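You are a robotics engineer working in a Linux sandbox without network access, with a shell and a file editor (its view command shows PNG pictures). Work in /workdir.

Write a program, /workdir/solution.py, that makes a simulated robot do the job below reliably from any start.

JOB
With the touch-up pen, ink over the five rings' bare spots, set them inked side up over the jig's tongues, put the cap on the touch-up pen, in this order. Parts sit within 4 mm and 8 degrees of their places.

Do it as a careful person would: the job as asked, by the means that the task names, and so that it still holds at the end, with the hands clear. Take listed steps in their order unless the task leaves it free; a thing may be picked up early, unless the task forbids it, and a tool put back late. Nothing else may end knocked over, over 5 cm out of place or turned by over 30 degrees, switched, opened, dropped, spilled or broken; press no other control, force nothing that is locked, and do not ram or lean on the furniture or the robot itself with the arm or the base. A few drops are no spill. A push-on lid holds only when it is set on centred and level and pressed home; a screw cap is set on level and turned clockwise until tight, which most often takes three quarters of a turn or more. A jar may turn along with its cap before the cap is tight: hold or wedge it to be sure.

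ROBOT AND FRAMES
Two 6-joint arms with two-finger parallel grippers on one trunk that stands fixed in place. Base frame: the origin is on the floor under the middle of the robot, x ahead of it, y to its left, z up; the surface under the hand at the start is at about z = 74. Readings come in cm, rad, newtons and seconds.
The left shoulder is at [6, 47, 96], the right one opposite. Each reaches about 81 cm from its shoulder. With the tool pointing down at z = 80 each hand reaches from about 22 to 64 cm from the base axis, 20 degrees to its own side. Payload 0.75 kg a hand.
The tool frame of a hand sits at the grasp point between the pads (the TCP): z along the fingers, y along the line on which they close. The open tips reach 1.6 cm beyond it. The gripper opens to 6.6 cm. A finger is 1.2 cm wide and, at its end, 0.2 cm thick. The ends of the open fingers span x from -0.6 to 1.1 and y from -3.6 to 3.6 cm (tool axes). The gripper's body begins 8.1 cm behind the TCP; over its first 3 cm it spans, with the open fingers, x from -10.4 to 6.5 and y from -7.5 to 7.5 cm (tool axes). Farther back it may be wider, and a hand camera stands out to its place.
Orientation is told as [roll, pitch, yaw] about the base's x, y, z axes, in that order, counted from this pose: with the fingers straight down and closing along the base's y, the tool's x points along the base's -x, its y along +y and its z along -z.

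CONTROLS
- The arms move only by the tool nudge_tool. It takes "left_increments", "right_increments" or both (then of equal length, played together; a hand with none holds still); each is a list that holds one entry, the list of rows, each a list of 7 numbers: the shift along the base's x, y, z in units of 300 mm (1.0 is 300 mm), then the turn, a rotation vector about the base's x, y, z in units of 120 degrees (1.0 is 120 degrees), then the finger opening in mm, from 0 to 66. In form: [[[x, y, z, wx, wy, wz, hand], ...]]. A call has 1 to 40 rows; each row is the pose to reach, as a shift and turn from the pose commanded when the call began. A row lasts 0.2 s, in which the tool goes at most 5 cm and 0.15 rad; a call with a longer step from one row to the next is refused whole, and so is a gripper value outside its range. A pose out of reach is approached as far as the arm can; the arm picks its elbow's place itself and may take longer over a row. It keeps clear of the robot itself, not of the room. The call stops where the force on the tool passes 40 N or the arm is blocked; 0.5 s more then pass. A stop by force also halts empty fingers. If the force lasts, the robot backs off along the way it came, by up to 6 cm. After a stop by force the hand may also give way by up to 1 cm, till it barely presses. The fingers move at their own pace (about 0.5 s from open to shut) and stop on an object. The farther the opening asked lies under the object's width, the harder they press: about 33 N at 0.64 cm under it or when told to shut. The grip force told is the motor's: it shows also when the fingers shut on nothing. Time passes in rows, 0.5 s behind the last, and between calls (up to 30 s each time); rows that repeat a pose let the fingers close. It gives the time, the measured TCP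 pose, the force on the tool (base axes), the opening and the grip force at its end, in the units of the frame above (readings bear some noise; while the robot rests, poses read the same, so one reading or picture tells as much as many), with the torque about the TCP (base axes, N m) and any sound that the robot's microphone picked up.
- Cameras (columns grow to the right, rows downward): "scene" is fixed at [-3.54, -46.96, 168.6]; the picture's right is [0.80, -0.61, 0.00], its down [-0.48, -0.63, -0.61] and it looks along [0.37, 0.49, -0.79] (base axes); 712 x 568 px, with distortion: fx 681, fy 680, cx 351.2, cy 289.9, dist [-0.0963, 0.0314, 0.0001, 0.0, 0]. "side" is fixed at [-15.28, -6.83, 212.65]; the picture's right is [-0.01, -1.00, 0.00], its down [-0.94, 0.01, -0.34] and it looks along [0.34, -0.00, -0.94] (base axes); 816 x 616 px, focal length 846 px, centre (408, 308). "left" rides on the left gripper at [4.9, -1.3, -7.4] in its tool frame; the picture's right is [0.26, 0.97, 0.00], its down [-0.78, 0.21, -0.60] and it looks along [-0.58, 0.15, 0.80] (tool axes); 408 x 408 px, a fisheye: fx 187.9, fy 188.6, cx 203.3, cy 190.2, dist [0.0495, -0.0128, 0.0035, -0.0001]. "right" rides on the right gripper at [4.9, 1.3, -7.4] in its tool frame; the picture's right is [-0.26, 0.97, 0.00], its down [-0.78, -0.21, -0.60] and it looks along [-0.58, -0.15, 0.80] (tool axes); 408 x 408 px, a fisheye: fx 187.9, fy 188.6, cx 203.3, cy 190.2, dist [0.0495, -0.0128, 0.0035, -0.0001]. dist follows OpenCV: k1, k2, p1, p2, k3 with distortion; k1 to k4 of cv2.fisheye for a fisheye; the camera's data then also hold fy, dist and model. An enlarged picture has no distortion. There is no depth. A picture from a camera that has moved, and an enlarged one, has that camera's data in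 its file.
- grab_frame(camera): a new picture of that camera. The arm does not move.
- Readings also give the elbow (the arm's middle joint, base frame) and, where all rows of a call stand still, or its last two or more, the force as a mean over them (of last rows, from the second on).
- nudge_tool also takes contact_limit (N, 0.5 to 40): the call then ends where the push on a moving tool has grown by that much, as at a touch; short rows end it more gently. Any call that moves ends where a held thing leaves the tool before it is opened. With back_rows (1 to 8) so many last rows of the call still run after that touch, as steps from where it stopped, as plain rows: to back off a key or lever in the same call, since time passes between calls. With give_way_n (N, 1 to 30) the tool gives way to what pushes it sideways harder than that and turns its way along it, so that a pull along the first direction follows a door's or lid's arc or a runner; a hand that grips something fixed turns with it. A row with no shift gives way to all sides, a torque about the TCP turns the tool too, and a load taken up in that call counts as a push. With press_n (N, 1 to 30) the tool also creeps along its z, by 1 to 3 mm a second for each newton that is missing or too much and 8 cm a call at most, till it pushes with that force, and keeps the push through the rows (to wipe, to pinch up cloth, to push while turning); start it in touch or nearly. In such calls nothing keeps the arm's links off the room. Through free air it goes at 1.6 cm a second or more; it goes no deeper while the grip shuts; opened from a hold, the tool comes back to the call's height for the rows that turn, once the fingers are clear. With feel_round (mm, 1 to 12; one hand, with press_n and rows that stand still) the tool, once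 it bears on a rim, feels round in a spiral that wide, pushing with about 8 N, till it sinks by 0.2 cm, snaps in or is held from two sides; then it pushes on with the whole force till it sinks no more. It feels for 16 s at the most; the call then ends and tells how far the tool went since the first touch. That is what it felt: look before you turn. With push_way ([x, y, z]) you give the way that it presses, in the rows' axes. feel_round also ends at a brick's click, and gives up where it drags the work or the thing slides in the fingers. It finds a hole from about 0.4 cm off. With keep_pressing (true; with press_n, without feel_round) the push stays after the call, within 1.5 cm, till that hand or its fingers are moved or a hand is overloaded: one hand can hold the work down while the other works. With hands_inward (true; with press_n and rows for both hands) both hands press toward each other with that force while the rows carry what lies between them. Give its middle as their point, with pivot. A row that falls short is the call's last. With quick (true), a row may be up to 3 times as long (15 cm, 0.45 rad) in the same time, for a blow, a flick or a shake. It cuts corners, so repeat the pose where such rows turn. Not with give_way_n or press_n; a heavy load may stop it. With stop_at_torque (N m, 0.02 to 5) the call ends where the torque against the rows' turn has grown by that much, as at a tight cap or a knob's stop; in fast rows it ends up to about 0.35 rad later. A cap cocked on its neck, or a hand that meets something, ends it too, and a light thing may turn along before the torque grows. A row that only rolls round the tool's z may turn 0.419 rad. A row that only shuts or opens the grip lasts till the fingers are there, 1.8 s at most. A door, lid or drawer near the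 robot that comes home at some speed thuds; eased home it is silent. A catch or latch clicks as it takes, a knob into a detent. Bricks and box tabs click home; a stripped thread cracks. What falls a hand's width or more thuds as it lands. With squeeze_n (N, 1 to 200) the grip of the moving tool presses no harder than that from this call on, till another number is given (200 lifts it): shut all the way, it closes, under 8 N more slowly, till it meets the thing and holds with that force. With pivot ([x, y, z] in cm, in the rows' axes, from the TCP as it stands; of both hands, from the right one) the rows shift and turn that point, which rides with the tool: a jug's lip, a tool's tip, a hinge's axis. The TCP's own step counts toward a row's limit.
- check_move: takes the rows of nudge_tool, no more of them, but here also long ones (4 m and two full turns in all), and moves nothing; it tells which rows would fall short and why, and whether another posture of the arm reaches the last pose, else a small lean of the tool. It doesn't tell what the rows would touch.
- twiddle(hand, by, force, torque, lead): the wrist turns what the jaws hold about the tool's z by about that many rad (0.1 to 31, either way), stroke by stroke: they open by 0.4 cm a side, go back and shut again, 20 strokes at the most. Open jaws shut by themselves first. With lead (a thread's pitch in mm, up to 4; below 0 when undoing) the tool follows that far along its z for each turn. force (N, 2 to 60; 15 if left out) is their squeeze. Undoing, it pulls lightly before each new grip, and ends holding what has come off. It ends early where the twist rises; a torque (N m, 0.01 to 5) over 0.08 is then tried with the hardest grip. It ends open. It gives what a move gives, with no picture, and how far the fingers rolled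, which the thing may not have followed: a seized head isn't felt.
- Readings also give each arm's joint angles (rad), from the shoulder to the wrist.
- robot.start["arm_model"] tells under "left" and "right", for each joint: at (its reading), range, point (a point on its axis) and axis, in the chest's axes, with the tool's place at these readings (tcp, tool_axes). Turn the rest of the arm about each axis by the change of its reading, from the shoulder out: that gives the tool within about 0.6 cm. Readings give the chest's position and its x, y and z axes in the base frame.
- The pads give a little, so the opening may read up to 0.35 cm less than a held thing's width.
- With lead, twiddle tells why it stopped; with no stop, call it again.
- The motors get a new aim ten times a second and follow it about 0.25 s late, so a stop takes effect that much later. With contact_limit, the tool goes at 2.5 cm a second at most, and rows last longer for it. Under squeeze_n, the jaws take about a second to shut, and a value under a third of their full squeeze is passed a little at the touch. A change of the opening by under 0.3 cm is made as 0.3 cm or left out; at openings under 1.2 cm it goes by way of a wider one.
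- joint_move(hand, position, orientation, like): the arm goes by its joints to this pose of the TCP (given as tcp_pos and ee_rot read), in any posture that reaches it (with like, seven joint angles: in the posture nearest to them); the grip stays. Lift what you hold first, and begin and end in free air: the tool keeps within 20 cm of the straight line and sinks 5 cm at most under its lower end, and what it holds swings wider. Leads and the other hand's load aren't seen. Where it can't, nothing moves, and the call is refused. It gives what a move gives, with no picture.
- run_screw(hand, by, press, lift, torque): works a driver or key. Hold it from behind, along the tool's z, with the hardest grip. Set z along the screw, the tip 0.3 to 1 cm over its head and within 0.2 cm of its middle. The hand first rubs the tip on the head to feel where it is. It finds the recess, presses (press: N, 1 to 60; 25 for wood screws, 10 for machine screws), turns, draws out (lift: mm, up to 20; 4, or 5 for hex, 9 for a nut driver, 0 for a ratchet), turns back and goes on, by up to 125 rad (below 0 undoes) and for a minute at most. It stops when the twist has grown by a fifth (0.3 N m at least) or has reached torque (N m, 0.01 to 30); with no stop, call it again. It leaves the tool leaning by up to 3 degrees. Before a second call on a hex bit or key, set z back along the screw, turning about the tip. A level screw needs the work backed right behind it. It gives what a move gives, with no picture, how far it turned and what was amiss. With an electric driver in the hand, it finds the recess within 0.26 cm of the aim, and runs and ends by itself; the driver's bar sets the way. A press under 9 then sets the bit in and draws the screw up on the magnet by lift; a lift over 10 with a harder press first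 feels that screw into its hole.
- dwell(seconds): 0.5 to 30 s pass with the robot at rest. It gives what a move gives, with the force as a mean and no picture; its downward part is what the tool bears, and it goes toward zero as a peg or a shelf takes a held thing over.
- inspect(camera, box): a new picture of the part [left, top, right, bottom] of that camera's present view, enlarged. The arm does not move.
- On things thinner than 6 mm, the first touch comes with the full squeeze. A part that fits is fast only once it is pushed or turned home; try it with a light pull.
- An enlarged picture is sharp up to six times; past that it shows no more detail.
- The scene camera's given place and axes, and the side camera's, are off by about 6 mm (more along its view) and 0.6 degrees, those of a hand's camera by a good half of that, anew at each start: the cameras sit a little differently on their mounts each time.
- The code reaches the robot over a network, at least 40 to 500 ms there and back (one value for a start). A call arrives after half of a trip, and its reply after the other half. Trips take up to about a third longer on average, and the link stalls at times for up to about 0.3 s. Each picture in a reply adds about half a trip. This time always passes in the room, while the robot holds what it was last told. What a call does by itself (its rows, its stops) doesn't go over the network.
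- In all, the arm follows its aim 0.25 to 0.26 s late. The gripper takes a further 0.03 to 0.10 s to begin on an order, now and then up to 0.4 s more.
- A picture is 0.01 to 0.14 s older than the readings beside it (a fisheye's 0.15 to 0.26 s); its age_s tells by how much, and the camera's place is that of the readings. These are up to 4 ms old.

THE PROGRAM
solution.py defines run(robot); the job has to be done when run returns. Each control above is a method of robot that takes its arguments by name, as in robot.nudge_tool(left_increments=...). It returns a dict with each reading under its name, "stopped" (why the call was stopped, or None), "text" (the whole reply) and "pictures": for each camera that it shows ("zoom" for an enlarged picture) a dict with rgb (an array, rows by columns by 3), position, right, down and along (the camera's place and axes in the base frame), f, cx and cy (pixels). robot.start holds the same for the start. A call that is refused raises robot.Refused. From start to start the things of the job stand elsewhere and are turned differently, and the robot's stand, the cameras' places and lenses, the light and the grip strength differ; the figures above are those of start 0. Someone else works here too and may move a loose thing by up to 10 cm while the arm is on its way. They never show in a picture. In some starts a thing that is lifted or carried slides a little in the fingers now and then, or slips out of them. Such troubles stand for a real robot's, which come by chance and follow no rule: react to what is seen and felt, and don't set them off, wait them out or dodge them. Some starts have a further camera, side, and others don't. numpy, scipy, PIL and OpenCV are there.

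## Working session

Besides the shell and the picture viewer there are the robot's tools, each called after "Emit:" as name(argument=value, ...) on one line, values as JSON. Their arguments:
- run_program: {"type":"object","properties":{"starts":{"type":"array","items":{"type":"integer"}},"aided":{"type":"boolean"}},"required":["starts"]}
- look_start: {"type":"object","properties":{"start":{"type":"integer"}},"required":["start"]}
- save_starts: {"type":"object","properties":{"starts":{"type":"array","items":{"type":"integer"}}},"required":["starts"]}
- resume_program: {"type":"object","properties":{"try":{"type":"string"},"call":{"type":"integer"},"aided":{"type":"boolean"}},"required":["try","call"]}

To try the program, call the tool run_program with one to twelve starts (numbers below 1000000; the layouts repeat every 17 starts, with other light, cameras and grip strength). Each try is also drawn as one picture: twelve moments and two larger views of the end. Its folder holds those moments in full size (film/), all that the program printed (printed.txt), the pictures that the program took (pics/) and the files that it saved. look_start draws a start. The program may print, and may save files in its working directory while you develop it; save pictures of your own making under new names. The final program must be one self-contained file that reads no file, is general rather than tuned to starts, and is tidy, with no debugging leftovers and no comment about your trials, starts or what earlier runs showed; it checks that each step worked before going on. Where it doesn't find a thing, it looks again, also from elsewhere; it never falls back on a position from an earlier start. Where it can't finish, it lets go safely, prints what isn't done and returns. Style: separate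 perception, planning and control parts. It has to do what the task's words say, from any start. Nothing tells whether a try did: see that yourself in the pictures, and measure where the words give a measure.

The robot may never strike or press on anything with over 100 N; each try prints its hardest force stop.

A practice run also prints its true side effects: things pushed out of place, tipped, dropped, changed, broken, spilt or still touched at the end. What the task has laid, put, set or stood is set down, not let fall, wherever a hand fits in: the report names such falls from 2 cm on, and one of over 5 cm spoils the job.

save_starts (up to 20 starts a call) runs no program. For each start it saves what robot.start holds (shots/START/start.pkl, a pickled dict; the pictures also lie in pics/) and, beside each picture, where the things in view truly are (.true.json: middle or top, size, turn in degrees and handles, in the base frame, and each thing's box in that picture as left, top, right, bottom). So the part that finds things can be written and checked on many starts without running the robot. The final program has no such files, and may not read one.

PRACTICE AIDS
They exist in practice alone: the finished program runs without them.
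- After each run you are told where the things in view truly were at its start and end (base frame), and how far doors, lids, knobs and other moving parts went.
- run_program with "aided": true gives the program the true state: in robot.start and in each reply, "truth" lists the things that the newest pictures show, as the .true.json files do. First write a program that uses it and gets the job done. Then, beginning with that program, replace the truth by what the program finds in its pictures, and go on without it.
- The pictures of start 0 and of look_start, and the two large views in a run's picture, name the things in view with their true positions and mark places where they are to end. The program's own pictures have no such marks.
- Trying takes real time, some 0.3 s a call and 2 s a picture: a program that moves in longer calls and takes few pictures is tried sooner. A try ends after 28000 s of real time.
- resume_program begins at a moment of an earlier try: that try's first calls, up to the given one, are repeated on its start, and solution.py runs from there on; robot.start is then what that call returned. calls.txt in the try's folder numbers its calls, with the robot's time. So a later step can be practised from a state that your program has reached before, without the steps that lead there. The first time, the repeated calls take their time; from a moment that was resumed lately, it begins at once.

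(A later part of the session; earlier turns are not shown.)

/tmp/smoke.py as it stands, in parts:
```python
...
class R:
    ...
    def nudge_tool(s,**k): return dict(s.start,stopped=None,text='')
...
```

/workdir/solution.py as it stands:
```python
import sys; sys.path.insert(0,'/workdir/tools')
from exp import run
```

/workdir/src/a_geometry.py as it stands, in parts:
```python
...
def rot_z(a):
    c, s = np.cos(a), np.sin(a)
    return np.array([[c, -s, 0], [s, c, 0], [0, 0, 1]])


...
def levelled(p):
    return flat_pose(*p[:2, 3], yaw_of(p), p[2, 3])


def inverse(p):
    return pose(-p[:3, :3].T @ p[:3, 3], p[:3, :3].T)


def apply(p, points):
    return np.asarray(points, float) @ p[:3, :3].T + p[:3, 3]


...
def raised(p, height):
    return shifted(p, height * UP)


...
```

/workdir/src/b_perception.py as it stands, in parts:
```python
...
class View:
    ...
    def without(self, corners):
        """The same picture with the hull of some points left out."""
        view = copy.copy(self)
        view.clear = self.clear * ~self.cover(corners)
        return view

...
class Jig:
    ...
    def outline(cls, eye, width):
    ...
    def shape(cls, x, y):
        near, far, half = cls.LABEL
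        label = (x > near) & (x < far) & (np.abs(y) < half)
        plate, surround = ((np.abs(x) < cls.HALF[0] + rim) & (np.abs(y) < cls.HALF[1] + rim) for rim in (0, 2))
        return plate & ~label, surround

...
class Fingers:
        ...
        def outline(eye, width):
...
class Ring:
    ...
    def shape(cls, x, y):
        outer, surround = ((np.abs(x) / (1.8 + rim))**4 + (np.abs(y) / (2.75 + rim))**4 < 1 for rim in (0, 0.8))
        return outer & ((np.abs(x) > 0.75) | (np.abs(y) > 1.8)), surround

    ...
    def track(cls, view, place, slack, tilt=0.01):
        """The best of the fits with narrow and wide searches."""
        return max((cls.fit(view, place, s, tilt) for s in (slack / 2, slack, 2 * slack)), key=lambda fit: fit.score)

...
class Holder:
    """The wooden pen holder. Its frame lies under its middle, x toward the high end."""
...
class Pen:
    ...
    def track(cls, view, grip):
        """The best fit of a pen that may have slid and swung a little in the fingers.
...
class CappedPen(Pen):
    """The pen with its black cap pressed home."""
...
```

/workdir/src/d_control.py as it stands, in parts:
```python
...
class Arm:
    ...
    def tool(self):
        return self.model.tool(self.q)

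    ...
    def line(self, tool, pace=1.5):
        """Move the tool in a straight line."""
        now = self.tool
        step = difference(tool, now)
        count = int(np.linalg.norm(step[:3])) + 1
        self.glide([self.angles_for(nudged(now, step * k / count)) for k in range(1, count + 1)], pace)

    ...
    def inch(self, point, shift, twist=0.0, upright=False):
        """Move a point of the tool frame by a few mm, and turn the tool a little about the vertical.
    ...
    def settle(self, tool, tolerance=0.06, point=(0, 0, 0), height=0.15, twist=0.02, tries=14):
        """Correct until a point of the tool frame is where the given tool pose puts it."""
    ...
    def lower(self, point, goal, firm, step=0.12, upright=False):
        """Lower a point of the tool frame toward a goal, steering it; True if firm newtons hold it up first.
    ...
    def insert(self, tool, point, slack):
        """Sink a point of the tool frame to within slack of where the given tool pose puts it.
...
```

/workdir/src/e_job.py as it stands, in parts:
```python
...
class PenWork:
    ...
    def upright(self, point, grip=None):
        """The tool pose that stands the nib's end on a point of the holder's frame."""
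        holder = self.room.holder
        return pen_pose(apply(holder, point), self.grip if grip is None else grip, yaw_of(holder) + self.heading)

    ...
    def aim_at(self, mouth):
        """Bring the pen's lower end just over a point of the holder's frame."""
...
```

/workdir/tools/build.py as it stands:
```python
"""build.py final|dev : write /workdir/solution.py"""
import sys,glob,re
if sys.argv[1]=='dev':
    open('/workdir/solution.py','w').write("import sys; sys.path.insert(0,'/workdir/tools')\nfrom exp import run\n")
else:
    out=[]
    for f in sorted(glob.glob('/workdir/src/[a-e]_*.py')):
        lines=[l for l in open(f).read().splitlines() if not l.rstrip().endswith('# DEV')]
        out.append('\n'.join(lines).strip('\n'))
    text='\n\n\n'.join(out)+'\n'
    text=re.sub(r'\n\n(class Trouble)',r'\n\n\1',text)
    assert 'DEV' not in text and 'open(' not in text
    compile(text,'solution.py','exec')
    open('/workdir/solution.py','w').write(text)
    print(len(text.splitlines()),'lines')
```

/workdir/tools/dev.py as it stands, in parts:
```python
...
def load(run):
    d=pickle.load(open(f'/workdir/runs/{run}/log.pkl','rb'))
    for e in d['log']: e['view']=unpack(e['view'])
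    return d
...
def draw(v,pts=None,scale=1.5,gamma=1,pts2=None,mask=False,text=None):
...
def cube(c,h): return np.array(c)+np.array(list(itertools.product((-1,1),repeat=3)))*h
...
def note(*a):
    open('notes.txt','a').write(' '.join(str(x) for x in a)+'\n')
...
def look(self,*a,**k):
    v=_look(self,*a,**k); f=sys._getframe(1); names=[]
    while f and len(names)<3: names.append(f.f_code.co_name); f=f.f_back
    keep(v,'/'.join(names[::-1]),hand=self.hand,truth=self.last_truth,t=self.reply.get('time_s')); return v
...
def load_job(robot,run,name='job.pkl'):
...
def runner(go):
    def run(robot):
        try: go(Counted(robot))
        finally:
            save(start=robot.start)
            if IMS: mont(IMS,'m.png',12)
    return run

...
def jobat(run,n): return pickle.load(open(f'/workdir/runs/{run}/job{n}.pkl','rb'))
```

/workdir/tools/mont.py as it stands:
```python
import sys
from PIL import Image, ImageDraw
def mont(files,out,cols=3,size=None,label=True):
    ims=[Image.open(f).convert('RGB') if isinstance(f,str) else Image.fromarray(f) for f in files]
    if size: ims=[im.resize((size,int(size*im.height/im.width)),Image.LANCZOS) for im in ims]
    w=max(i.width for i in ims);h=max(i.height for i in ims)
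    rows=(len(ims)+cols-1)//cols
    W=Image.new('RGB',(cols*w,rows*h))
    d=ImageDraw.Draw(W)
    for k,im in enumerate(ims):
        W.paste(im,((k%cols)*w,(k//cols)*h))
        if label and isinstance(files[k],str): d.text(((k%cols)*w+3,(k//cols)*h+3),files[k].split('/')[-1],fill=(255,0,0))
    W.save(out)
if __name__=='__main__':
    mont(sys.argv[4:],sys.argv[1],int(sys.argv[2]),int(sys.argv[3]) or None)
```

View /tmp/m.png

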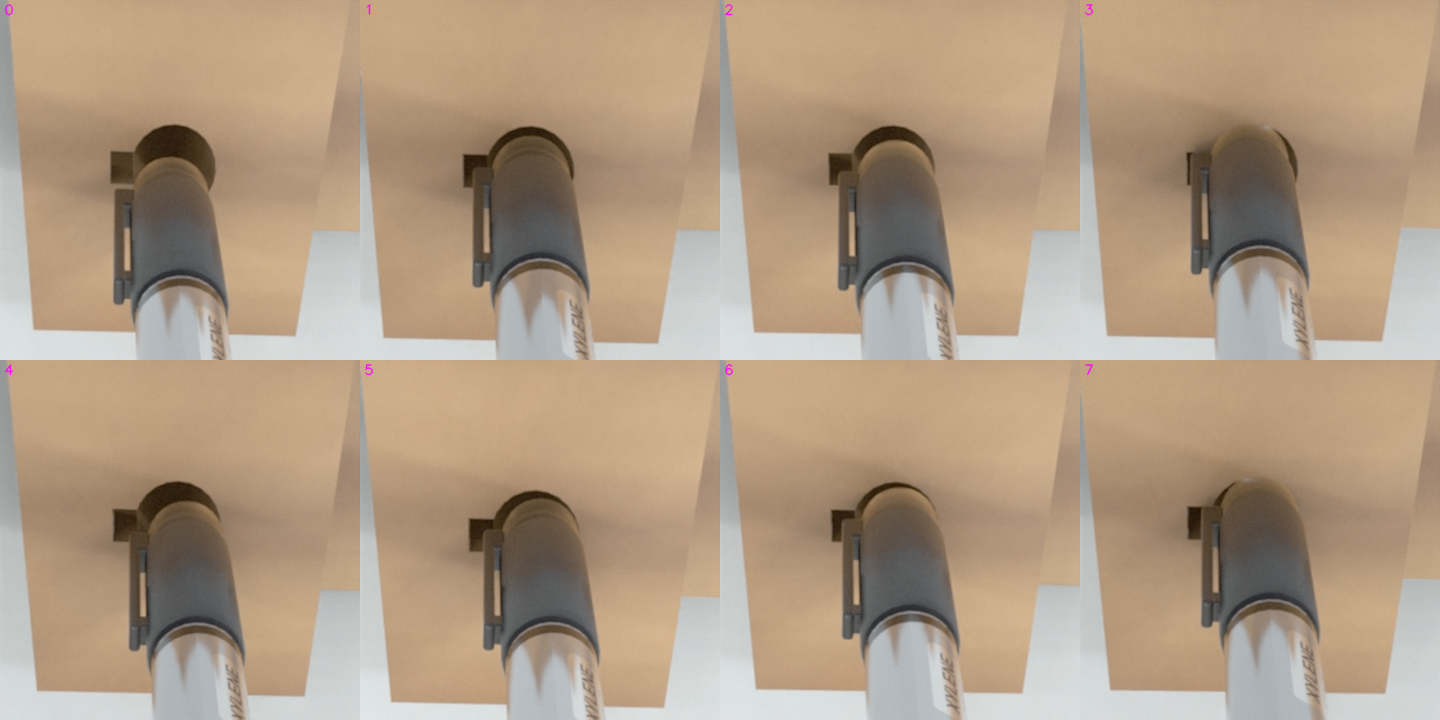

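```bash
cd /workdir && sed -n 420,669p src/b_perception.py; cat tools/exp.py
```

```text
        loop = np.r_[cls.HALF_OUTLINE, cls.HALF_OUTLINE[-2::-1] * (1, -1)]
        body = cv2.fillPoly(np.zeros(x.shape, np.uint8), [np.int32((loop - local[0, 0, :2]) / step + 0.5)], 1)
        around = cv2.distanceTransform(1 - body, cv2.DIST_L2, 3) * step > 0.6
        body[(np.abs(x) < cls.HOLE[0]) & (np.abs(y) < cls.HOLE[1])] = 0
        top = cv2.distanceTransform(body, cv2.DIST_L2, 5) * step > 0.14
        grid = apply(place, local)
        grey, seen = view.warp(view.grey, grid), view.warp(view.clear, grid) > 0
        if not (top & seen).any() or not (around & seen).any():
            return local[:0, 0], step**2
        lines = (np.ones((1, 33)), np.ones((33, 1)), np.eye(23), np.eye(23)[::-1])
        island = grey - np.max([cv2.morphologyEx(grey, cv2.MORPH_OPEN, line.astype(np.uint8)) for line in lines], 0)
        contrast = np.median(grey[around & seen]) - np.median(grey[top & seen])
        return local[top & seen & (island > brightness * contrast)], step**2

    @classmethod
    def spot(cls, view, place):
        """The middle of the bare spot in the ring's frame, or None."""
        points, area = cls.bare_metal(view, place)
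        if not len(points):
            return None
        near = np.linalg.norm(points[::5, None] - points, axis=2) < 0.35
        patch = points[near[near.sum(1).argmax()]]
        return patch.mean(0) if len(patch) * area > 0.03 else None

    @classmethod
    def still_bare(cls, view, place, spot):
        """What is left of a known spot, which lies along its bar: its points and its area."""
        points, area = cls.bare_metal(view, place, 0.3)
        half = (0.34, 0.2) if abs(spot[1]) > cls.HOLE[1] else (0.2, 0.34)
        points = points[np.linalg.norm((points - spot)[:, :2] / half, axis=1) < 1]
        return points, len(points) * area


def woodiness(view):
    """How much redder than blue each pixel is, whatever its brightness."""
    red, blue = view.rgb[..., 0], view.rgb[..., 2]
    return 200 * (red - blue) / (red + blue + 30)


class Holder:
    """The wooden pen holder. Its frame lies under its middle, x toward the high end."""

    HALF = np.array([5.5, 2.985])
    STEP, HIGH, LOW = 0.51, 6.63, 2.2
    HOLE, SOCKET = np.array([3.0, 0, 0.6]), np.array([-3.0, 0, 0.5])
    CAP_LENGTH = 4.1
    CORNERS = box_corners((*-HALF, 0), (*HALF, HIGH))
    BLOCKS = np.array([[(-HALF[0], -HALF[1], 0), (*HALF, LOW)], [(STEP, -HALF[1], 0), (*HALF, HIGH)]])

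    @classmethod
    def outline(cls, eye, width):
        length, half = cls.HALF
        side_view = np.array([(-length, 0, 0), (length, 0, 0), (length, 0, cls.HIGH),
                              (cls.STEP, 0, cls.HIGH), (cls.STEP, 0, cls.LOW), (-length, 0, cls.LOW)])
        across = np.array([0, 1.0, 0])
        normals = np.cross(across, unit(np.roll(side_view, -1, 0) - side_view))
        parts = []
        for k, (a, b) in enumerate(zip(side_view, np.roll(side_view, -1, 0))):
            lines = [(a - half * across, a + half * across, normals[k - 1])]
            lines += [(a + s * half * across, b + s * half * across, s * across) for s in (-1, 1)]
            for start, end, other in lines:
                if (normals[k] @ (eye - start)) * (other @ (eye - start)) < 0:
                    parts.append(Edges.line(start, end, 16, -normals[k] - other, 0.3))
        edges = Edges.join(parts)
        on_wood = [behind_box(edges.points, toward, low + 0.03, high - 0.03)
                   for low, high in cls.BLOCKS for toward in (eye, 2 * edges.points - eye)]
        return edges.where(~np.any(on_wood, axis=0))

    @classmethod
    def fit(cls, view, place, slack=0.5):
        spread = np.r_[slack, slack, 0.2, 0.005, 0.005, slack / 6]
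        return align([view], cls.outline, place, spread, search_widths(view, place, slack), woodiness, 1.5)

    @classmethod
    def detect(cls, view):
        """The best fit among the wood-coloured patches in the picture."""
        tone = cv2.GaussianBlur(woodiness(view), (0, 0), 1.2)
        wood = (tone > np.median(tone[view.clear > 0]) + 25) & (view.clear > 0)
        count, labels, stats, middles = cv2.connectedComponentsWithStats(wood.astype(np.uint8))
        fits = [Fit(None)]
        for k in range(1, count):
            middle = view.on_level(middles[k], TABLE + 2.8)
            ray, across, down = view.rays(middles[k] + np.array([(0, 0), (1, 0), (0, 1)]))
            area = stats[k, cv2.CC_STAT_AREA] * abs(np.cross(across, down) @ ray) * np.sum((middle - view.eye)**2)
            if not (25 < area < 170 and in_work_area(middle)):
                continue
            patch, guesses = labels == k, []
            for yaw in np.radians(np.arange(0, 360, 15)):
                place = flat_pose(*middle[:2], yaw) @ pose((-1, 0, 0))
                cover = np.any([view.cover(apply(place, box_corners(*b))) for b in cls.BLOCKS], 0) & (view.clear > 0)
                guesses.append(((cover & patch).sum() / (cover | patch).sum(), place))
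            guesses.sort(key=lambda guess: -guess[0])
            for overlap, place in guesses[:3]:
                for way in (place, place @ pose((2, 0, 0), rot_z(np.pi))) if overlap > 0.5 else ():
                    fits.append(cls.fit(view, way, 1.3))
        return min(fits, key=lambda fit: fit.misfit if fit.count > 70 else np.inf)

    @classmethod
    def holds(cls, view, place, foot):
        """Whether the pen's black rear shows where it does when the nib's end is at this foot."""
        line = apply(place, foot + np.linspace(11, 13.5, 12)[:, None] * UP)
        top = apply(place, [(x, y, cls.HIGH) for x in (1.2, 3, 4.8) for y in (-2.2, 2.2)])
        red = view.rgb[..., 0]
        return np.median(view.sample(red, view.project(line))) < 0.55 * np.median(view.sample(red, view.project(top)))


class Pen:
    """The touch-up pen. Its frame lies at the nib's end, z toward the rear."""

    LENGTH, RADIUS = 14.1, 0.6
    END, BALL = np.zeros(3), 0.138
    NIB, WIDEST = BALL * UP, 3.2 * UP
    # Height and radius along the front's side; height, radius and brighter side of each change of colour.
    FRONT = np.array([(0.2, 0.166), (0.747, 0.241), (1.0, 0.315), (1.5, 0.421), (2.0, 0.465), (2.6, 0.453)])
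    SEAMS = ((0.747, 0.241, 1), (3.316, RADIUS, -1), (3.534, RADIUS, 1))
    BLACK = (-np.inf, 0.747)
    # From, to and half width of the black stretches by which a lying pen is told.
    MARKS = ((0.05, 0.7, 0.06), (3.3, 3.55, 0.3), (9.65, 14.0, 0.35))
    CORNERS = np.array([(r * np.cos(a), r * np.sin(a), z) for a in np.arange(8) * np.pi / 4
                        for r, z in ((0.2, -0.02), (0.26, 0.6), (0.52, 1.6), (0.7, 3.2), (0.75, 9.0))])
    HULL = box_corners((-1, -1, -0.9), (1, 1, 9))

    @classmethod
    def outline(cls, eye, width):
        facing, off = unit(eye * (1, 1, 0)), np.linalg.norm(eye[:2])
        across = np.cross(UP, facing)

        def outward(angles):
            return np.cos(angles)[:, None] * facing + np.sin(angles)[:, None] * across

        middle = cls.END + cls.BALL * UP
        sight = unit(eye - middle)
        angles = np.linspace(-1.3, 1.3, 14)[:, None]
        out = np.cos(angles) * np.cross(sight, across) * np.sign(np.cross(across, sight)[2]) + np.sin(angles) * across
        parts = [Edges(middle + cls.BALL * out, np.cross(sight, out), out * (middle[2] > cls.BLACK[0]))]
        for z, radius, bright in cls.SEAMS:
            out = outward(np.linspace(-1.1, 1.1, int(27 * radius) + 1))
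            parts.append(Edges(radius * out + z * UP, np.cross(UP, out), np.tile(bright * UP, (len(out), 1))))
        for profile in (cls.FRONT, [(3.75, cls.RADIUS), (5.75, cls.RADIUS)]):
            for (z0, r0), (z1, r1) in zip(profile, profile[1:]):
                cosine = (r0 + (r1 - r0) / (z1 - z0) * (eye[2] - z0)) / off
                for out in outward(np.arccos(cosine) * np.array([-1, 1])) if abs(cosine) < 0.9 else ():
                    parts.append(Edges.line(r0 * out + z0 * UP, r1 * out + z1 * UP, int((z1 - z0) / 0.2) + 2,
                                            out * (z1 <= cls.BLACK[1]), 0.08))
        return Edges.join(parts)

    @classmethod
    def in_fingers(cls, lean, slide, aside=0.0):
        """The pen's pose in the tool frame when it leans so far from the fingers' direction."""
        axes = rot_y(lean + np.pi)
        return pose(axes @ (aside, 0, -slide), axes)

    @staticmethod
    def swung(grip, angle):
        return pose(Fingers.PADS, rot_y(angle)) @ pose(-Fingers.PADS) @ grip

    @staticmethod
    def lean(grip):
        return np.arctan2(-grip[0, 2], -grip[2, 2])

    @classmethod
    def fit(cls, view, grip, slack, depth=None):
        """Fit the held pen in the tool frame, about slack from the given pose, or depth along the fingers."""
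        view = view.seen_from(np.eye(4))
        spread = np.r_[slack, slack / 2, depth or slack, 0.015, slack / 8, 1e-4]
        return align([view], cls.outline, grip, spread, search_widths(view, grip, slack), weakest=1.5)

    @classmethod
    def track(cls, view, grip):
        """The best fit of a pen that may have slid and swung a little in the fingers.

        A picture tells the pen's distance poorly, so a pen that seems not to have moved keeps it.
        """
        best = cls.fit(view, grip, 0.1, 0.01)
        for swing, slide in itertools.product((0, -0.025, 0.025, -0.05, 0.05), (0, -0.28, 0.28, -0.56)):
            if best.score > 0.8:
                break
            fit = cls.fit(view, cls.swung(grip, swing) @ pose((0, 0, slide)), 0.1, 0.05)
            best = fit if fit.score > best.score + 0.02 else best
        return best

    @staticmethod
    def wears_cap(view, grip):
        """Whether the front shows black, as the cap is, and not white like the barrel."""
        view = view.seen_from(np.eye(4))
        front, barrel = (np.median(view.sample(view.grey, view.project(apply(grip, points)))) for points in (
            [(-0.4, y, z) for y in (-0.15, 0.15) for z in (1.4, 1.8, 2.2)],
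            [(-0.55, y, z) for y in (-0.25, 0, 0.25) for z in (4.2, 4.6, 5.0)]))
        return front < 0.6 * barrel

    @classmethod
    def detect_held(cls, view, grip):
        """Search the plane between the fingers, far round a grip, for the edges of the pen's black parts."""
        local = view.seen_from(np.eye(4))
        grey = np.log(cv2.GaussianBlur(view.grey, (0, 0), view.focal[0] / 600) + 10)
        shifts = np.array([(x, 0, z) for x in np.arange(-0.6, 0.7, 0.2) for z in np.arange(-4, 3.4, 0.12)])
        found = []
        for angle in np.radians(np.arange(-30, 31, 0.75)):
            swung = cls.swung(grip, angle)
            edges = cls.outline(apply(inverse(swung), local.eye), 2)
            edges = edges.where(edges.bright.any(1))
            bright, dark = (local.project(apply(swung, edges.points + side * edges.bright + shifts[:, None]))
                            for side in (0.1, -0.1))
            contrast = np.clip(local.sample(grey, bright) - local.sample(grey, dark), -0.3, 0.4)
            match = (contrast * local.sample(local.clear, dark, 0)).mean(1)
            found.append((match.max(), swung @ pose(shifts[match.argmax()])))
        fits = [cls.fit(view, guess, 0.2) for _, guess in sorted(found, key=lambda entry: -entry[0])[:10]]
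        return cls.fit(view, max(fits, key=lambda fit: fit.score).pose, 0.1)

    @classmethod
    def lying(cls, x, y, yaw, slope=0.0):
        """The pose of a pen on the table, with its nib at x, y and its rear toward yaw."""
        return pose((x, y, TABLE + cls.RADIUS), rot_z(yaw) @ rot_y(np.pi / 2 - slope))

    @classmethod
    def detect_lying(cls, view):
        """Search the table for the black rear, then round it for the black band and nib; best fit first."""
        def shape(x, y):
            return (np.abs(x) < 2.2) & (np.abs(y) < 0.7), (np.abs(x) < 3.2) & (np.abs(y) < 1.8)

        grey = np.log(view.grey + 10)
        middle = np.mean(cls.MARKS[-1][:2])
        shifts = np.array([(0, y, z) for y in np.arange(-0.4, 0.41, 0.1) for z in np.arange(-0.8, 0.81, 0.08)])
        marks = [(np.array([(0, y, z) for y in (-half, half) for z in np.linspace(low + 0.06, high - 0.06, 4)]),
                  np.array([(0, y, z) for y in (-half, half) for z in (low - 0.2, high + 0.2)]))
                 for low, high, half in cls.MARKS]
        fits = []
        for _, place in search(view, view.grey, shape, TABLE + cls.RADIUS, np.radians(np.arange(0, 180, 15)), 0.2)[:12]:
            best = Fit(None)
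            for degrees in np.r_[-16:16:0.5, 164:196:0.5]:
                guess = cls.lying(*place[:2, 3], yaw_of(place) + np.radians(degrees)) @ pose(-middle * UP)
                if view.shows(apply(guess, [(0, 0, -0.5), (0, 0, 3.4), (0, 0, cls.LENGTH)])).all():
                    contrasts = [np.subtract(*(view.sample(grey, view.project(apply(guess, points + shifts[:, None]))).mean(1)
                                               for points in mark[::-1])) for mark in marks]
                    match = np.prod(np.maximum(contrasts, 0), axis=0) ** (1 / len(marks))
                    if match.max() > best.score:
                        best = Fit(guess @ pose(shifts[match.argmax()]), match.max())
            fits.append(best)
        return sorted((fit for fit in fits if fit.score > 0.25), key=lambda fit: -fit.score)


class CappedPen(Pen):
    """The pen with its black cap pressed home."""

    END, BALL = -1.0 * UP, 0.58
    WIDEST = np.zeros(3)
    FRONT = np.array([(0.2, 0.65), (3.0, 0.65)])
    SEAMS = ((3.26, Pen.RADIUS, 1), (3.534, Pen.RADIUS, 1))
    BLACK = (0, 3.26)
    CORNERS = Pen.HULL
from dev import *
def go(robot):
    job=load_job(robot,'048_start6','job1874.pkl')
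    arm=job.arms[1]; pen=job.pen; room=job.room
    pen.aim_at(np.r_[Holder.HOLE[:2],Holder.HIGH])
    foot=Holder.HOLE-pen.kind.END
    point=apply(pen.grip,pen.kind.WIDEST)
    for aside in ((0,0,0),(0,-.15,0),(-.15,0,0),(-.1,-.25,0)):
        tool=pen.upright(foot+np.array(aside))
        arm.settle(raised(tool,6.3),.05,point,.2,.03)
        for stage in (0,1):
            if stage: arm.lower(point,apply(tool,point)+4*UP,3.0,.14,True)
            v=arm.look(apply(room.holder,cube((3,0,7.3),1.3)))
            note(aside,10*apply(inverse(room.holder)@arm.tool@pen.grip,pen.kind.END)-(30,0,66.3),arm.force,[(t['name'][-3:],t['centre'],t['yaw']) for t in arm.last_truth if 'pen' in t['name']])
        arm.line(raised(tool,6.6))
run=runner(go)
```

```bash
cd /workdir && cat tools/dev.py; ls; ls runs 2>/dev/null | tail -5; ls tries 2>/dev/null | tail
```

```text
"""dev helpers on top of src"""
import sys,pickle; sys.path[:0]=['/workdir/src','/workdir/tools']
from e_job import *
import d_control
from PIL import Image
np.set_printoptions(precision=2,suppress=True,linewidth=170)
D=np.radians
LOG=[]
def keep(v,tag,**kw):
    LOG.append(dict(tag=tag,view=pack(v),**kw)); return v
def pack(v):
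    d=dict(v.__dict__); d['rgb']=v.rgb.astype(np.uint8); d.pop('grey'); return d
def unpack(d):
    v=View.__new__(View); v.__dict__.update(d); v.__dict__.pop('eye',None); v.mount=inverse(v.tool)@v.camera; v.rgb=d['rgb'].astype(np.float32); v.grey=v.rgb.mean(2); return v
def save(**kw): pickle.dump(dict(log=LOG,moves=d_control.MOVES,**kw),open('log.pkl','wb'))
def load(run):
    d=pickle.load(open(f'/workdir/runs/{run}/log.pkl','rb'))
    for e in d['log']: e['view']=unpack(e['view'])
    return d
def truth(r,name): return [t for t in r['truth'] if t['name']==name]
def draw(v,pts=None,scale=1.5,gamma=1,pts2=None,mask=False,text=None):
    im=np.clip(255*(v.rgb/255)**gamma,0,255).astype(np.uint8)
    if mask: im[v.clear==0]=im[v.clear==0]*[1,.5,.5]+[0,0,60]
    im=cv2.resize(im,None,fx=scale,fy=scale,interpolation=cv2.INTER_CUBIC)
    for P,c in((pts,(255,0,0)),(pts2,(0,255,0))):
        if P is not None and len(P):
            for u in np.clip(v.project(np.atleast_2d(P)),-999,999): cv2.circle(im,(int(u[0]*scale*16-8),int(u[1]*scale*16-8)),14,c,-1,cv2.LINE_AA,4)
    if text: cv2.putText(im,text,(4,14),0,.45,(255,0,255),1,cv2.LINE_AA)
    return im
def cube(c,h): return np.array(c)+np.array(list(itertools.product((-1,1),repeat=3)))*h
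def aim_cam(arm,eye,yaw,tilt):
    T=pose((0,0,0),tool_axes(yaw,tilt)); return shifted(T,np.array(eye)-(T@arm.model.mount)[:3,3])
def calibrate(arm,jig):
    s=1 if arm.hand=='left' else -1
    for yaw,tilt,back,h,dy in ((20,10,16,28,4),(55,20,16,26,8),(-10,20,16,24,10),(10,35,14,20,6),(35,5,8,26,10),(85,12,8,25,12),(-30,10,10,28,14),(45,35,12,17,0),(20,15,10,18,12),(60,25,14,20,-4)):
        yaw=-s*D(yaw); c=jig[:3,3]+[0,s*dy,0]
        for k in range(14):
            T=aim_cam(arm,c-np.array([np.cos(yaw),np.sin(yaw),0])*back+[-k*.5,s*k*1.5,h],yaw,D(tilt)); q=arm.model.solve(T)
            if q is not None and q[2]>.55 and q[4]>.35 and T[0,3]<jig[0,3]+2: break
        else: print('no view'); continue
        arm.glide([q],hold=1); v=keep(arm.look(),'cal',hand=arm.hand)
        first=len(arm.model.sightings)<3
        f=Jig.fit(v,jig,np.r_[[3]*3,[.1]*3] if first else np.r_[[.4]*3,[.015]*3],(20,14,10,6,4,2.5,2) if first else (8,4,2.5,2))
        if f.score>.7: arm.model.learn_jig(arm.q,f.pose,f.covariance)
def dump_arms(*arms,name='arms.pkl',**kw):
    out=[]
    for a in arms: d=dict(a.__dict__); d.pop('robot'); d.pop('reply',None); out.append(d)
    pickle.dump((out,kw),open(name,'wb'))
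def load_arms(robot,run):
    out,kw=pickle.load(open(f'/workdir/runs/{run}/arms.pkl','rb')); A=[]
    for d in out: a=Arm.__new__(Arm); a.__dict__.update(d); a.robot=robot; A.append(a)
    return A,kw
def triangulate(obs):
    A=np.zeros((3,3));b=np.zeros(3)
    for v,uv in obs:
        r=v.rays(np.array(uv,float)); M=np.eye(3)-np.outer(r,r); A+=M; b+=M@v.eye
    X=np.linalg.solve(A,b); return X,[np.round(v.project(X)-uv,1) for v,uv in obs]

import traceback,time,builtins
NOTES=[]
def note(*a):
    open('notes.txt','a').write(' '.join(str(x) for x in a)+'\n')
_look=Arm.look
def look(self,*a,**k):
    v=_look(self,*a,**k); f=sys._getframe(1); names=[]
    while f and len(names)<3: names.append(f.f_code.co_name); f=f.f_back
    keep(v,'/'.join(names[::-1]),hand=self.hand,truth=self.last_truth,t=self.reply.get('time_s')); return v
Arm.look=look
def dump_job(job,name='job.pkl'):
    rs=[(a.robot,a.reply) for a in job.arms]
    for a in job.arms: a.robot=None; a.reply={}
    pickle.dump(job,open(name,'wb'))
    for a,r in zip(job.arms,rs): a.robot,a.reply=r
def load_job(robot,run,name='job.pkl'):
    job=pickle.load(open(f'/workdir/runs/{run}/{name}','rb'))
    for a in job.arms:
        a.robot=robot; a.pictured=None; a.heard=''
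        if a.lag_error.ndim==2: a.lag_error=a.lag_error.mean(0)
    if 'pen_stands' in job.room.__dict__:
        job.room.pen_foot=Holder.HOLE; job.pen=PenWork(job.room,job.lookout,job.arms[1])
    for a in job.arms: a.reply={}
    return job
def ring_truth(ts): return [flat_pose(*t['centre'][:2],D(t['yaw']+90))@pose((-.2,0,0)) for t in ts if t['name']=='coated ring']

from mont import mont
IMS=[]
def trace(self,v,ring,area):
    g=np.stack(np.meshgrid(np.linspace(-.5,.5,80),np.linspace(.5,-.5,80),[0]),-1)[:,:,0]+ring.spot
    im=np.clip(v.warp(v.rgb,apply(ring.pose,g))*1.3,0,255).astype(np.uint8)
    cv2.putText(im,'%d %.1f'%(ring.tongue,100*area),(2,10),0,.35,(255,0,255),1,cv2.LINE_AA); IMS.append(im)
    note('ring',ring.tongue,'area %.2f'%(100*area),'t',self.arm.reply['time_s'])
PenWork.trace=trace
class Counted:
    n=0
    def __init__(s,r): s.r=r; s.start=r.start; s.Refused=r.Refused
    def __getattr__(s,name):
        f=getattr(s.r,name)
        def g(**k):
            out=f(**k); Counted.n+=1; return out
        return g
def runner(go):
    def run(robot):
        try: go(Counted(robot))
        finally:
            save(start=robot.start)
            if IMS: mont(IMS,'m.png',12)
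    return run

JOBS=[]
def log(self,step):
    arm=max(self.arms,key=lambda a:a.reply.get('time_s',0))
    note('STEP',step[0].__name__,*[r.tongue for r in step[1:]],'t',arm.reply.get('time_s'),'look',len(LOG),'call',Counted.n)
    if step[0].__name__!='survey': dump_job(self,'job%d.pkl'%Counted.n)
    JOBS[:]=[self]
    if step[0].__name__!='survey' and not os.path.exists('survey.pkl'): dump_job(self,'survey.pkl')
import os
Job.log=log

def crop(v,P,pts=None,pts2=None,size=300,text='',corners=None,wide=.65,gamma=.7):
    u=v.project(apply(P,Ring.CORNERS if corners is None else corners)); c=u.mean(0); h=np.ptp(u,axis=0).max()*wide
    s=size/(2*h); im=draw(v,pts,scale=s,gamma=gamma,pts2=pts2); im=np.pad(im,((size,size),(size,size),(0,0)))
    x,y=(c*s).astype(int)+size; im=im[y-size//2:y+size//2,x-size//2:x+size//2].copy(); cv2.putText(im,text,(4,14),0,.45,(255,0,255),1,cv2.LINE_AA); return im
def opts(v,P): return apply(P,Ring.outline(apply(inverse(P),v.eye),2).points)
def jobat(run,n): return pickle.load(open(f'/workdir/runs/{run}/job{n}.pkl','rb'))
pics
runs
shots
solution.py
src
start0
tools
048_start4
048_start5
048_start6
048_start7
049_start6
```

```bash
cd /workdir && cut -c1-260 runs/049_start6/notes.txt | head -80; for r in 034_start0 038_start1 038_start2 044_start9 048_start5 048_start7; do echo $r; tac runs/$r/notes.txt | awk '/STEP put_back/{print; exit} /peck/{print}' | tac | cut -c1-120; done
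```

```text
  pen 0.86 lean 12.1 [ 0.26 -0.01  7.82] w 1.04
  holder 0.98 100 [-0.2  1.2  0.5 -0.  -0.   0. ]
  pen 0.86 lean 12.1 [ 0.26 -0.01  7.82] w 1.04
  holder 1.00 103 [ 0.4 -1.   0.2 -0.  -0.  -0. ]
(0, 0, 0) [0.23 0.07 4.33] [ 2.7  1.6 -0.2] [('pen', [48.1, -27.8, 88.8], -69.0), ('cap', [48.1, -27.8, 82.9], -76.0), ('der', [47.2, -24.7, 77.3], -75.0)]
      low [ 2.4  0.2 25. ] 1.0 [ 0.3 -0.4 -0.1]
      low [-0.7  0.4 24.1] 0.5 [ 0.2  0.1 -0.1]
      low [ 0.4  0.3 24. ] 1.8 [ 0.2 -0.2 -0.1]
      low [ 1.9  1.  24.3] 0.9 [ 0.3 -0.5 -0.1]
      low [ 0.2  0.2 22.1] 0.6 [ 0.2 -0.2 -0.1]
      low [-0.3 -0.  21.5] 1.2 [ 0.2 -0.1 -0.1]
      low [ 0.7  0.4 21.7] 1.7 [ 0.2 -0.3 -0. ]
      low [ 0.9  0.9 21.5] 1.7 [ 0.4 -0.4 -0.1]
      low [-0.3  0.4 17.7] 1.3 [ 0.2 -0.  -0.1]
      low [-0.3  0.4 17.7] 1.3 [ 0.2 -0.  -0.1]
      low [-0.6  0.2 16.7] 3.8 [ 0.2  0.  -0.1]
      low [ 0.   0.  16.8] 6.6 [ 0.1 -0.1 -0.1]
(0, 0, 0) [-0.09  0.28 -3.5 ] [-2.3 -0.1  6.6] [('pen', [48.1, -27.7, 88.1], -70.0), ('cap', [48.1, -27.7, 82.1], -77.0), ('der', [47.2, -24.7, 77.3], -75.0)]
(0, -0.15, 0) [-0.32 -1.35  3.33] [-0.1 -0.1 -2.2] [('pen', [48.0, -27.7, 88.7], -70.0), ('cap', [47.9, -27.7, 82.8], -77.0), ('der', [47.2, -24.7, 77.3], -75.0)]
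      low [ 1.1  1.7 23.9] 0.1 [ 0.1 -0.3  0. ]
      low [ 1.9 -0.1 23.8] 0.4 [-0.3 -0.5  0.3]
      low [ 2.  -0.3 23.8] 1.6 [-0.3 -0.5  0.3]
      low [ 1.4  1.1 23.9] 0.9 [ 0.  -0.4  0.1]
      low [-0.5  0.3 22.3] 1.8 [-0.1 -0.1  0.1]
      low [-0.5  0.3 22.3] 0.7 [-0.1 -0.1  0.1]
      low [ 0.2  0.7 22.4] 1.5 [-0.  -0.3  0.4]
      low [ 1.  -0.2 21.9] 1.7 [-0.2 -0.5  0.4]
      low [-0.3  0.4 20. ] 0.3 [-0.1 -0.2  0.5]
      low [-0.1 -0.3 18.6] 1.8 [-0.3 -0.3  0.5]
      low [-0.5 -0.9 17.3] 0.8 [-0.3 -0.3  0.5]
      low [-0.2 -0.9 16.4] 3.6 [-0.2 -0.2  0.5]
      low [ 0.2 -0.5 16.5] 5.2 [-0.1 -0.3  0.5]
(0, -0.15, 0) [ 0.51 -1.3  -3.79] [ 0.  -1.2  5.2] [('pen', [48.0, -27.8, 88.1], -70.0), ('cap', [47.9, -27.8, 82.1], -77.0), ('der', [47.2, -24.7, 77.3], -75.0)]
(-0.15, 0, 0) [-1.8  -0.23  0.84] [-3.9 -2.   0.6] [('pen', [48.1, -27.6, 88.5], -70.0), ('cap', [48.0, -27.6, 82.6], -77.0), ('der', [47.2, -24.7, 77.3], -75.0)]
      low [ 1.2  0.8 20.9] 1.6 [ 0.2 -0.4 -0. ]
      low [ 0.9  0.7 20.3] 1.7 [ 0.2 -0.4 -0. ]
      low [-0.1  0.2 18.9] 2.5 [ 0.1 -0.3 -0. ]
      low [-0.8  0.3 17.5] 2.2 [ 0.1 -0.1 -0. ]
      low [ 0.   0.1 17.3] 3.9 [ 0.3 -0.3 -0.1]
      low [ 0.8  0.3 17.4] 7.9 [ 0.2 -0.5 -0.1]
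(-0.15, 0, 0) [-1.68  1.01 -2.89] [-1.3  0.   7.9] [('pen', [48.1, -27.6, 88.1], -70.0), ('cap', [48.1, -27.6, 82.1], -77.0), ('der', [47.2, -24.7, 77.3], -75.0)]
(-0.1, -0.25, 0) [-1.28 -2.47  1.82] [ 3.9  1.2 -1.5] [('pen', [47.9, -27.7, 88.6], -71.0), ('cap', [47.8, -27.7, 82.7], -77.0), ('der', [47.2, -24.7, 77.3], -75.0)]
      low [ 2.   0.2 22.4] 0.4 [ 0.1 -0.4  0.2]
      low [ 2.4 -0.7 22.4] 0.0 [ 0.2 -0.4 -0.4]
      low [ 1.6  1.  22.4] 1.5 [ 0.2 -0.3 -0.2]
      low [ 0.5  0.5 21.5] 1.1 [ 0.1 -0.2 -0.2]
      low [ 0.5  1.  21. ] 0.6 [ 0.2 -0.3 -0.2]
      low [ 0.4 -0.  20.4] 0.4 [-0.  -0.3 -0.1]
      low [ 0.1 -1.2 19.8] 0.1 [-0.2 -0.3 -0.1]
      low [-0.5  0.  19.8] 2.1 [ 0.1 -0.1 -0.2]
      low [ 0.1  0.8 19.1] 1.8 [ 0.1 -0.2 -0.2]
      low [ 0.7  1.  18.4] 2.8 [ 0.2 -0.5 -0.1]
      low [ 0.4  0.3 17. ] 4.3 [ 0.1 -0.4 -0. ]
      low [ 0.5  0.3 16.5] 7.6 [ 0.1 -0.4 -0. ]
(-0.1, -0.25, 0) [-1.26 -1.72 -3.77] [-1.   0.8  7.6] [('pen', [47.9, -27.7, 88.1], -71.0), ('cap', [47.9, -27.7, 82.1], -78.0), ('der', [47.2, -24.7, 77.3], -75.0)]
034_start0
STEP put_back t 810.2 look 141
038_start1
STEP put_back t 1094.0 look 176
  peck [-0.2  0.  57. ] [-1.6 -0.5  4.5]
  peck [-0.5  1.8 57. ] [ 2.7 -1.1 10.5]
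  peck [ 2.   0.8 62.3] [2.6 2.9 7.1]
  peck [ 0.2  0.8 57. ] [ 0.3 -0.4  6.9]
  peck [-0.9 -0.2 56.6] [-0.6 -1.   6.2]
  peck [ 1.2  0.1 56.9] [-1.6 -0.8  6.9]
  peck [0.2 2.4 1.8] [-0.7 -1.3 11.1]
038_start2
STEP put_back t 808.9 look 141
  peck [ 0.   0.6 57.5] [ 0.2 -0.1  6. ]
  peck [-0.4  0.7 56.9] [2.  1.3 5.8]
  peck [ 0.1 -0.  56.9] [-1.6  0.   6.5]
  peck [ 3.5  2.5 56.8] [0.  0.5 8.4]
  peck [-0.6  0.3 61.7] [2.7 3.3 8.3]
  peck [ 1.5  0.4 56.1] [0.3 0.4 7.8]
  peck [ 1.   1.9 57.3] [1.1 0.3 7.3]
  peck [ 0.7 -1.5 57.1] [-0.6  0.5  5.3]
  peck [2.1 1.  1.8] [-1.5 -1.9  7.4]
044_start9
STEP put_back t 1278.5 look 185 call 1208
  peck [ 0.3 -0.2 56.8] [-1.6 -1.1  5.6]
  peck [ 0.4  1.1 56.9] [0.4 1.5 5.2]
  peck [ 1.7  0.1 56. ] [-1.1 -0.2  5.3]
  peck [ 3.1  2.  56.3] [1.2 0.8 9.7]
  peck [-0.7  0.6 56.3] [ 1.6 -0.1  6. ]
  peck [ 2.  -0.1 55.7] [0.5 0.9 6.6]
  peck [ 0.7  1.6 56. ] [ 0.7 -0.8  7.6]
  peck [ 0.4 -1.8 55.7] [3.  2.4 7.1]
  peck [2.4 1.2 1.3] [ 0.8 -1.1  7.9]
048_start5
STEP put_back t 984.7 look 140 call 814
  peck [ 1.2  1.2 56.6] [-0.2 -0.8  6.6]
  peck [-0.5  0.9  1.5] [-0.2 -0.7  7.7]
048_start7
STEP put_back t 953.9 look 160 call 806
  peck [-0.3 -0.1 -0.4] [-1.3 -0.2  4.4]
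```

```bash
cd /workdir && cat > /tmp/c1.py <<'E'
import sys; sys.path.insert(0,'tools')
from dev import *
d=load('049_start6'); job=jobat('048_start6',1874)
L=d['log']; print([e['tag'] for e in L])
room=job.room; grip=job.pen.grip; H=room.holder
for e in L[:4]:
    v=e['view']
    if 'sight_holder' in e['tag']: H=Holder.fit(v.without(apply(v.tool@grip,Pen.HULL)),levelled(H),.3).pose
    else: grip=CappedPen.track(v,grip).pose
ims=[]
a=np.linspace(0,2*np.pi,40)
for e in L[4:]:
    v=e['view']
    f=CappedPen.fit(v,grip,.15,.01)
    P=v.tool@f.pose
    ed=CappedPen.outline(apply(inverse(P),v.eye),2)
    rim=apply(H,np.c_[3+.73*np.cos(a),.73*np.sin(a),0*a+Holder.HIGH])
    print(f.score,10*(apply(inverse(H)@P,CappedPen.END)-(3,0,Holder.HIGH)),apply(inverse(P),v.eye), apply(inverse(H),v.eye))
    ims.append(draw(v,apply(P,ed.points),scale=480/v.rgb.shape[0],gamma=.6,pts2=rim))
mont(ims,'/tmp/m.png',4)
E
python /tmp/c1.py
```

```text
['go/aim_at/look', 'go/aim_at/sight_holder', 'go/aim_at/look', 'go/aim_at/sight_holder', '<module>/run/go', '<module>/run/go', '<module>/run/go', '<module>/run/go', '<module>/run/go', '<module>/run/go', '<module>/run/go', '<module>/run/go']
0.9058823529411765 [0.26 0.08 4.34] [-6.26  1.18 14.42] [ 3.96 -6.43 22.43]
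0.8764044943820225 [ 0.04 -0.12 -3.56] [-6.35  1.19 14.37] [ 3.95 -6.46 21.63]
0.8850574712643678 [-0.21 -2.06  3.22] [-6.34  1.2  14.37] [ 3.87 -6.39 22.41]
0.7692307692307693 [ 0.65 -1.49 -3.82] [-6.24  1.16 14.43] [ 3.96 -6.45 21.67]
0.896551724137931 [-1.51 -0.88  0.73] [-6.35  1.18 14.37] [ 3.74 -6.23 22.18]
0.9080459770114943 [-1.36  0.02 -3.06] [-6.42  1.2  14.33] [ 3.75 -6.25 21.75]
0.9340659340659341 [-0.95 -3.24  1.68] [-6.38  1.18 14.36] [ 3.76 -6.53 22.25]
0.8279569892473119 [-0.93 -1.91 -3.82] [-6.22  1.15 14.44] [ 3.77 -6.57 21.64]
```

View /tmp/m.png

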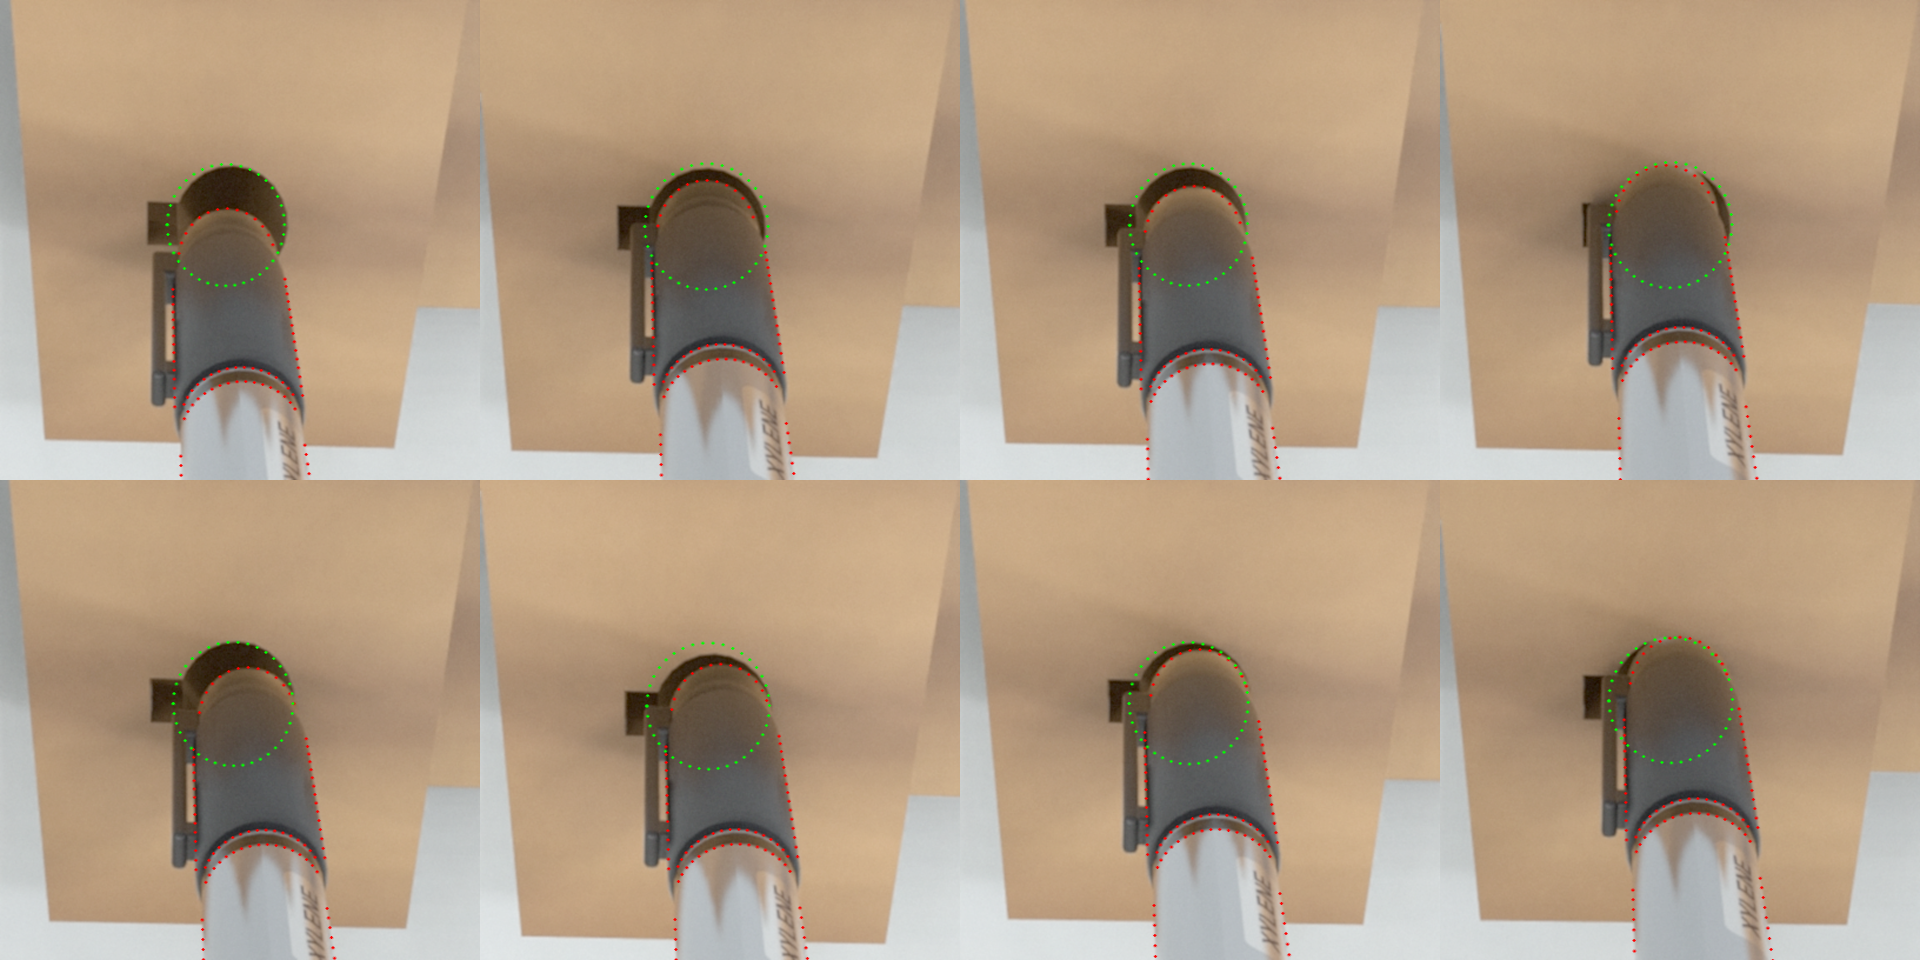

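```bash
cd /workdir && cat > tools/exp.py <<'E'
from dev import *
def go(robot):
    job=load_job(robot,'048_start6','job1874.pkl')
    arm=job.arms[1]; pen=job.pen; room=job.room
    foot=Holder.HOLE-pen.kind.END
    for how,aside in (('slide',(0,0,0)),('push',(0,0,0)),('slide',(.1,-.15,0)),('push',(.1,-.15,0)),('slide',(-.1,.15,0)),('push',(-.1,.15,0)),('feel',(-.1,.15,0))):
        pen.aim_at(np.r_[Holder.HOLE[:2],Holder.HIGH])
        point=apply(pen.grip,pen.kind.WIDEST)
        tool=pen.upright(foot+np.array(aside))
        arm.settle(raised(tool,6.3),.05,point,.2,.03)
        blocked=arm.lower(point,apply(tool,point)+4.5*UP,3.0,.14,True)
        def where(): return np.round(10*(apply(inverse(room.holder)@arm.tool@pen.grip,pen.kind.END)-(3,0,6.63)),1)
        note('TRY',how,aside,blocked,where(),arm.force)
        z0=where()[2]
        if blocked and how=='push':
            for k in range(12):
                arm.inch(point,-.12*UP,upright=True); note('  push',where(),arm.force)
                if arm.force[2]>14 or where()[2]<z0-3: break
        if blocked and how=='slide':
            c=apply(arm.tool,point)
            for k in range(24):
                goal=c+rot_z(.9*k)@(.05+.008*k,0,0)
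                arm.inch(point,np.r_[(goal-apply(arm.tool,point))[:2],-.05*(arm.force[2]<5)]); note('  slide',where(),arm.force)
                if where()[2]<z0-2: break
        if blocked and how=='feel':
            r=robot.nudge_tool(right_increments=[[[0,0,0,0,0,0,0]]*3],press_n=6,feel_round=3,push_way=[0,0,-1])
            arm.note(r); note(r['text']); note('  felt',where(),arm.force)
            arm.commanded,arm.aim,arm.heading=arm.read_pose,arm.q,np.zeros(6)
        arm.look(apply(room.holder,cube((3,0,7.3),1.3)))
        note('END',where(),[(t['name'][-3:],t['centre'],t['yaw']) for t in arm.last_truth if 'pen' in t['name']])
        arm.line(raised(tool,8))
run=runner(go)
E
python tools/build.py dev
```

```text
(no output)
```

Emit:
resume_program(try="048_start6", call=1874, aided=true)

```text
start 6: the program ran to its end; ended at 2150 s after 215 calls; force stops 0; side effects: tu pen is still touched; picture: runs/050_start6/film.png
truly, at the start (base frame, cm): touch-up pen middle [49.0, -27.0, 81.7], turned -65.0 degrees; drying jig middle [48.4, 9.0, 75.5], turned -90.0 degrees; coated ring middle [33.0, 25.5, 74.2], turned 45.0 degrees; coated ring middle [25.9, 10.5, 74.2], turned -120.0 degrees; coated ring middle [39.2, 0.5, 74.2], turned -66.0 degrees; coated ring middle [28.9, -3.6, 74.2], turned -173.0 degrees; coated ring middle [38.7, 13.4, 74.2], turned 107.0 degrees; pen cap middle [46.5, -21.4, 76.5], turned -65.0 degrees; pen holder middle [47.7, -24.0, 77.3], turned -65.0 degrees; drying leaflet middle [68.0, 5.4, 87.3], turned -83.0 degrees
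truly, at the end (base frame, cm): touch-up pen middle [48.4, -27.4, 91.8], turned -74.0 degrees; drying jig middle [48.4, 9.0, 75.5], turned -90.0 degrees; coated ring middle [48.7, 24.2, 76.0], turned -90.0 degrees; coated ring middle [48.7, 16.6, 76.0], turned -89.0 degrees; coated ring middle [48.7, 9.0, 76.0], turned -90.0 degrees; coated ring middle [48.6, 1.4, 76.0], turned -90.0 degrees; coated ring middle [48.7, -6.2, 76.0], turned -90.0 degrees; pen cap middle [48.3, -27.4, 85.8], turned -81.0 degrees; pen holder middle [47.4, -24.9, 77.3], turned -79.0 degrees; lot basket middle [74.6, -33.0, 77.5], turned -86.0 degrees; ring bundle middle [44.6, -59.0, 76.1], turned -75.0 degrees; drying leaflet middle [68.0, 5.4, 87.3], turned -83.0 degrees; raw slider middle [33.9, 79.5, 76.5], turned -90.0 degrees; raw rectangle ring middle [38.2, 79.5, 76.5], turned -90.0 degrees; raw d-ring middle [42.5, 79.5, 76.6], turned -90.0 degrees; raw rectangle ring middle [46.8, 79.5, 76.5], turned -90.0 degrees
```

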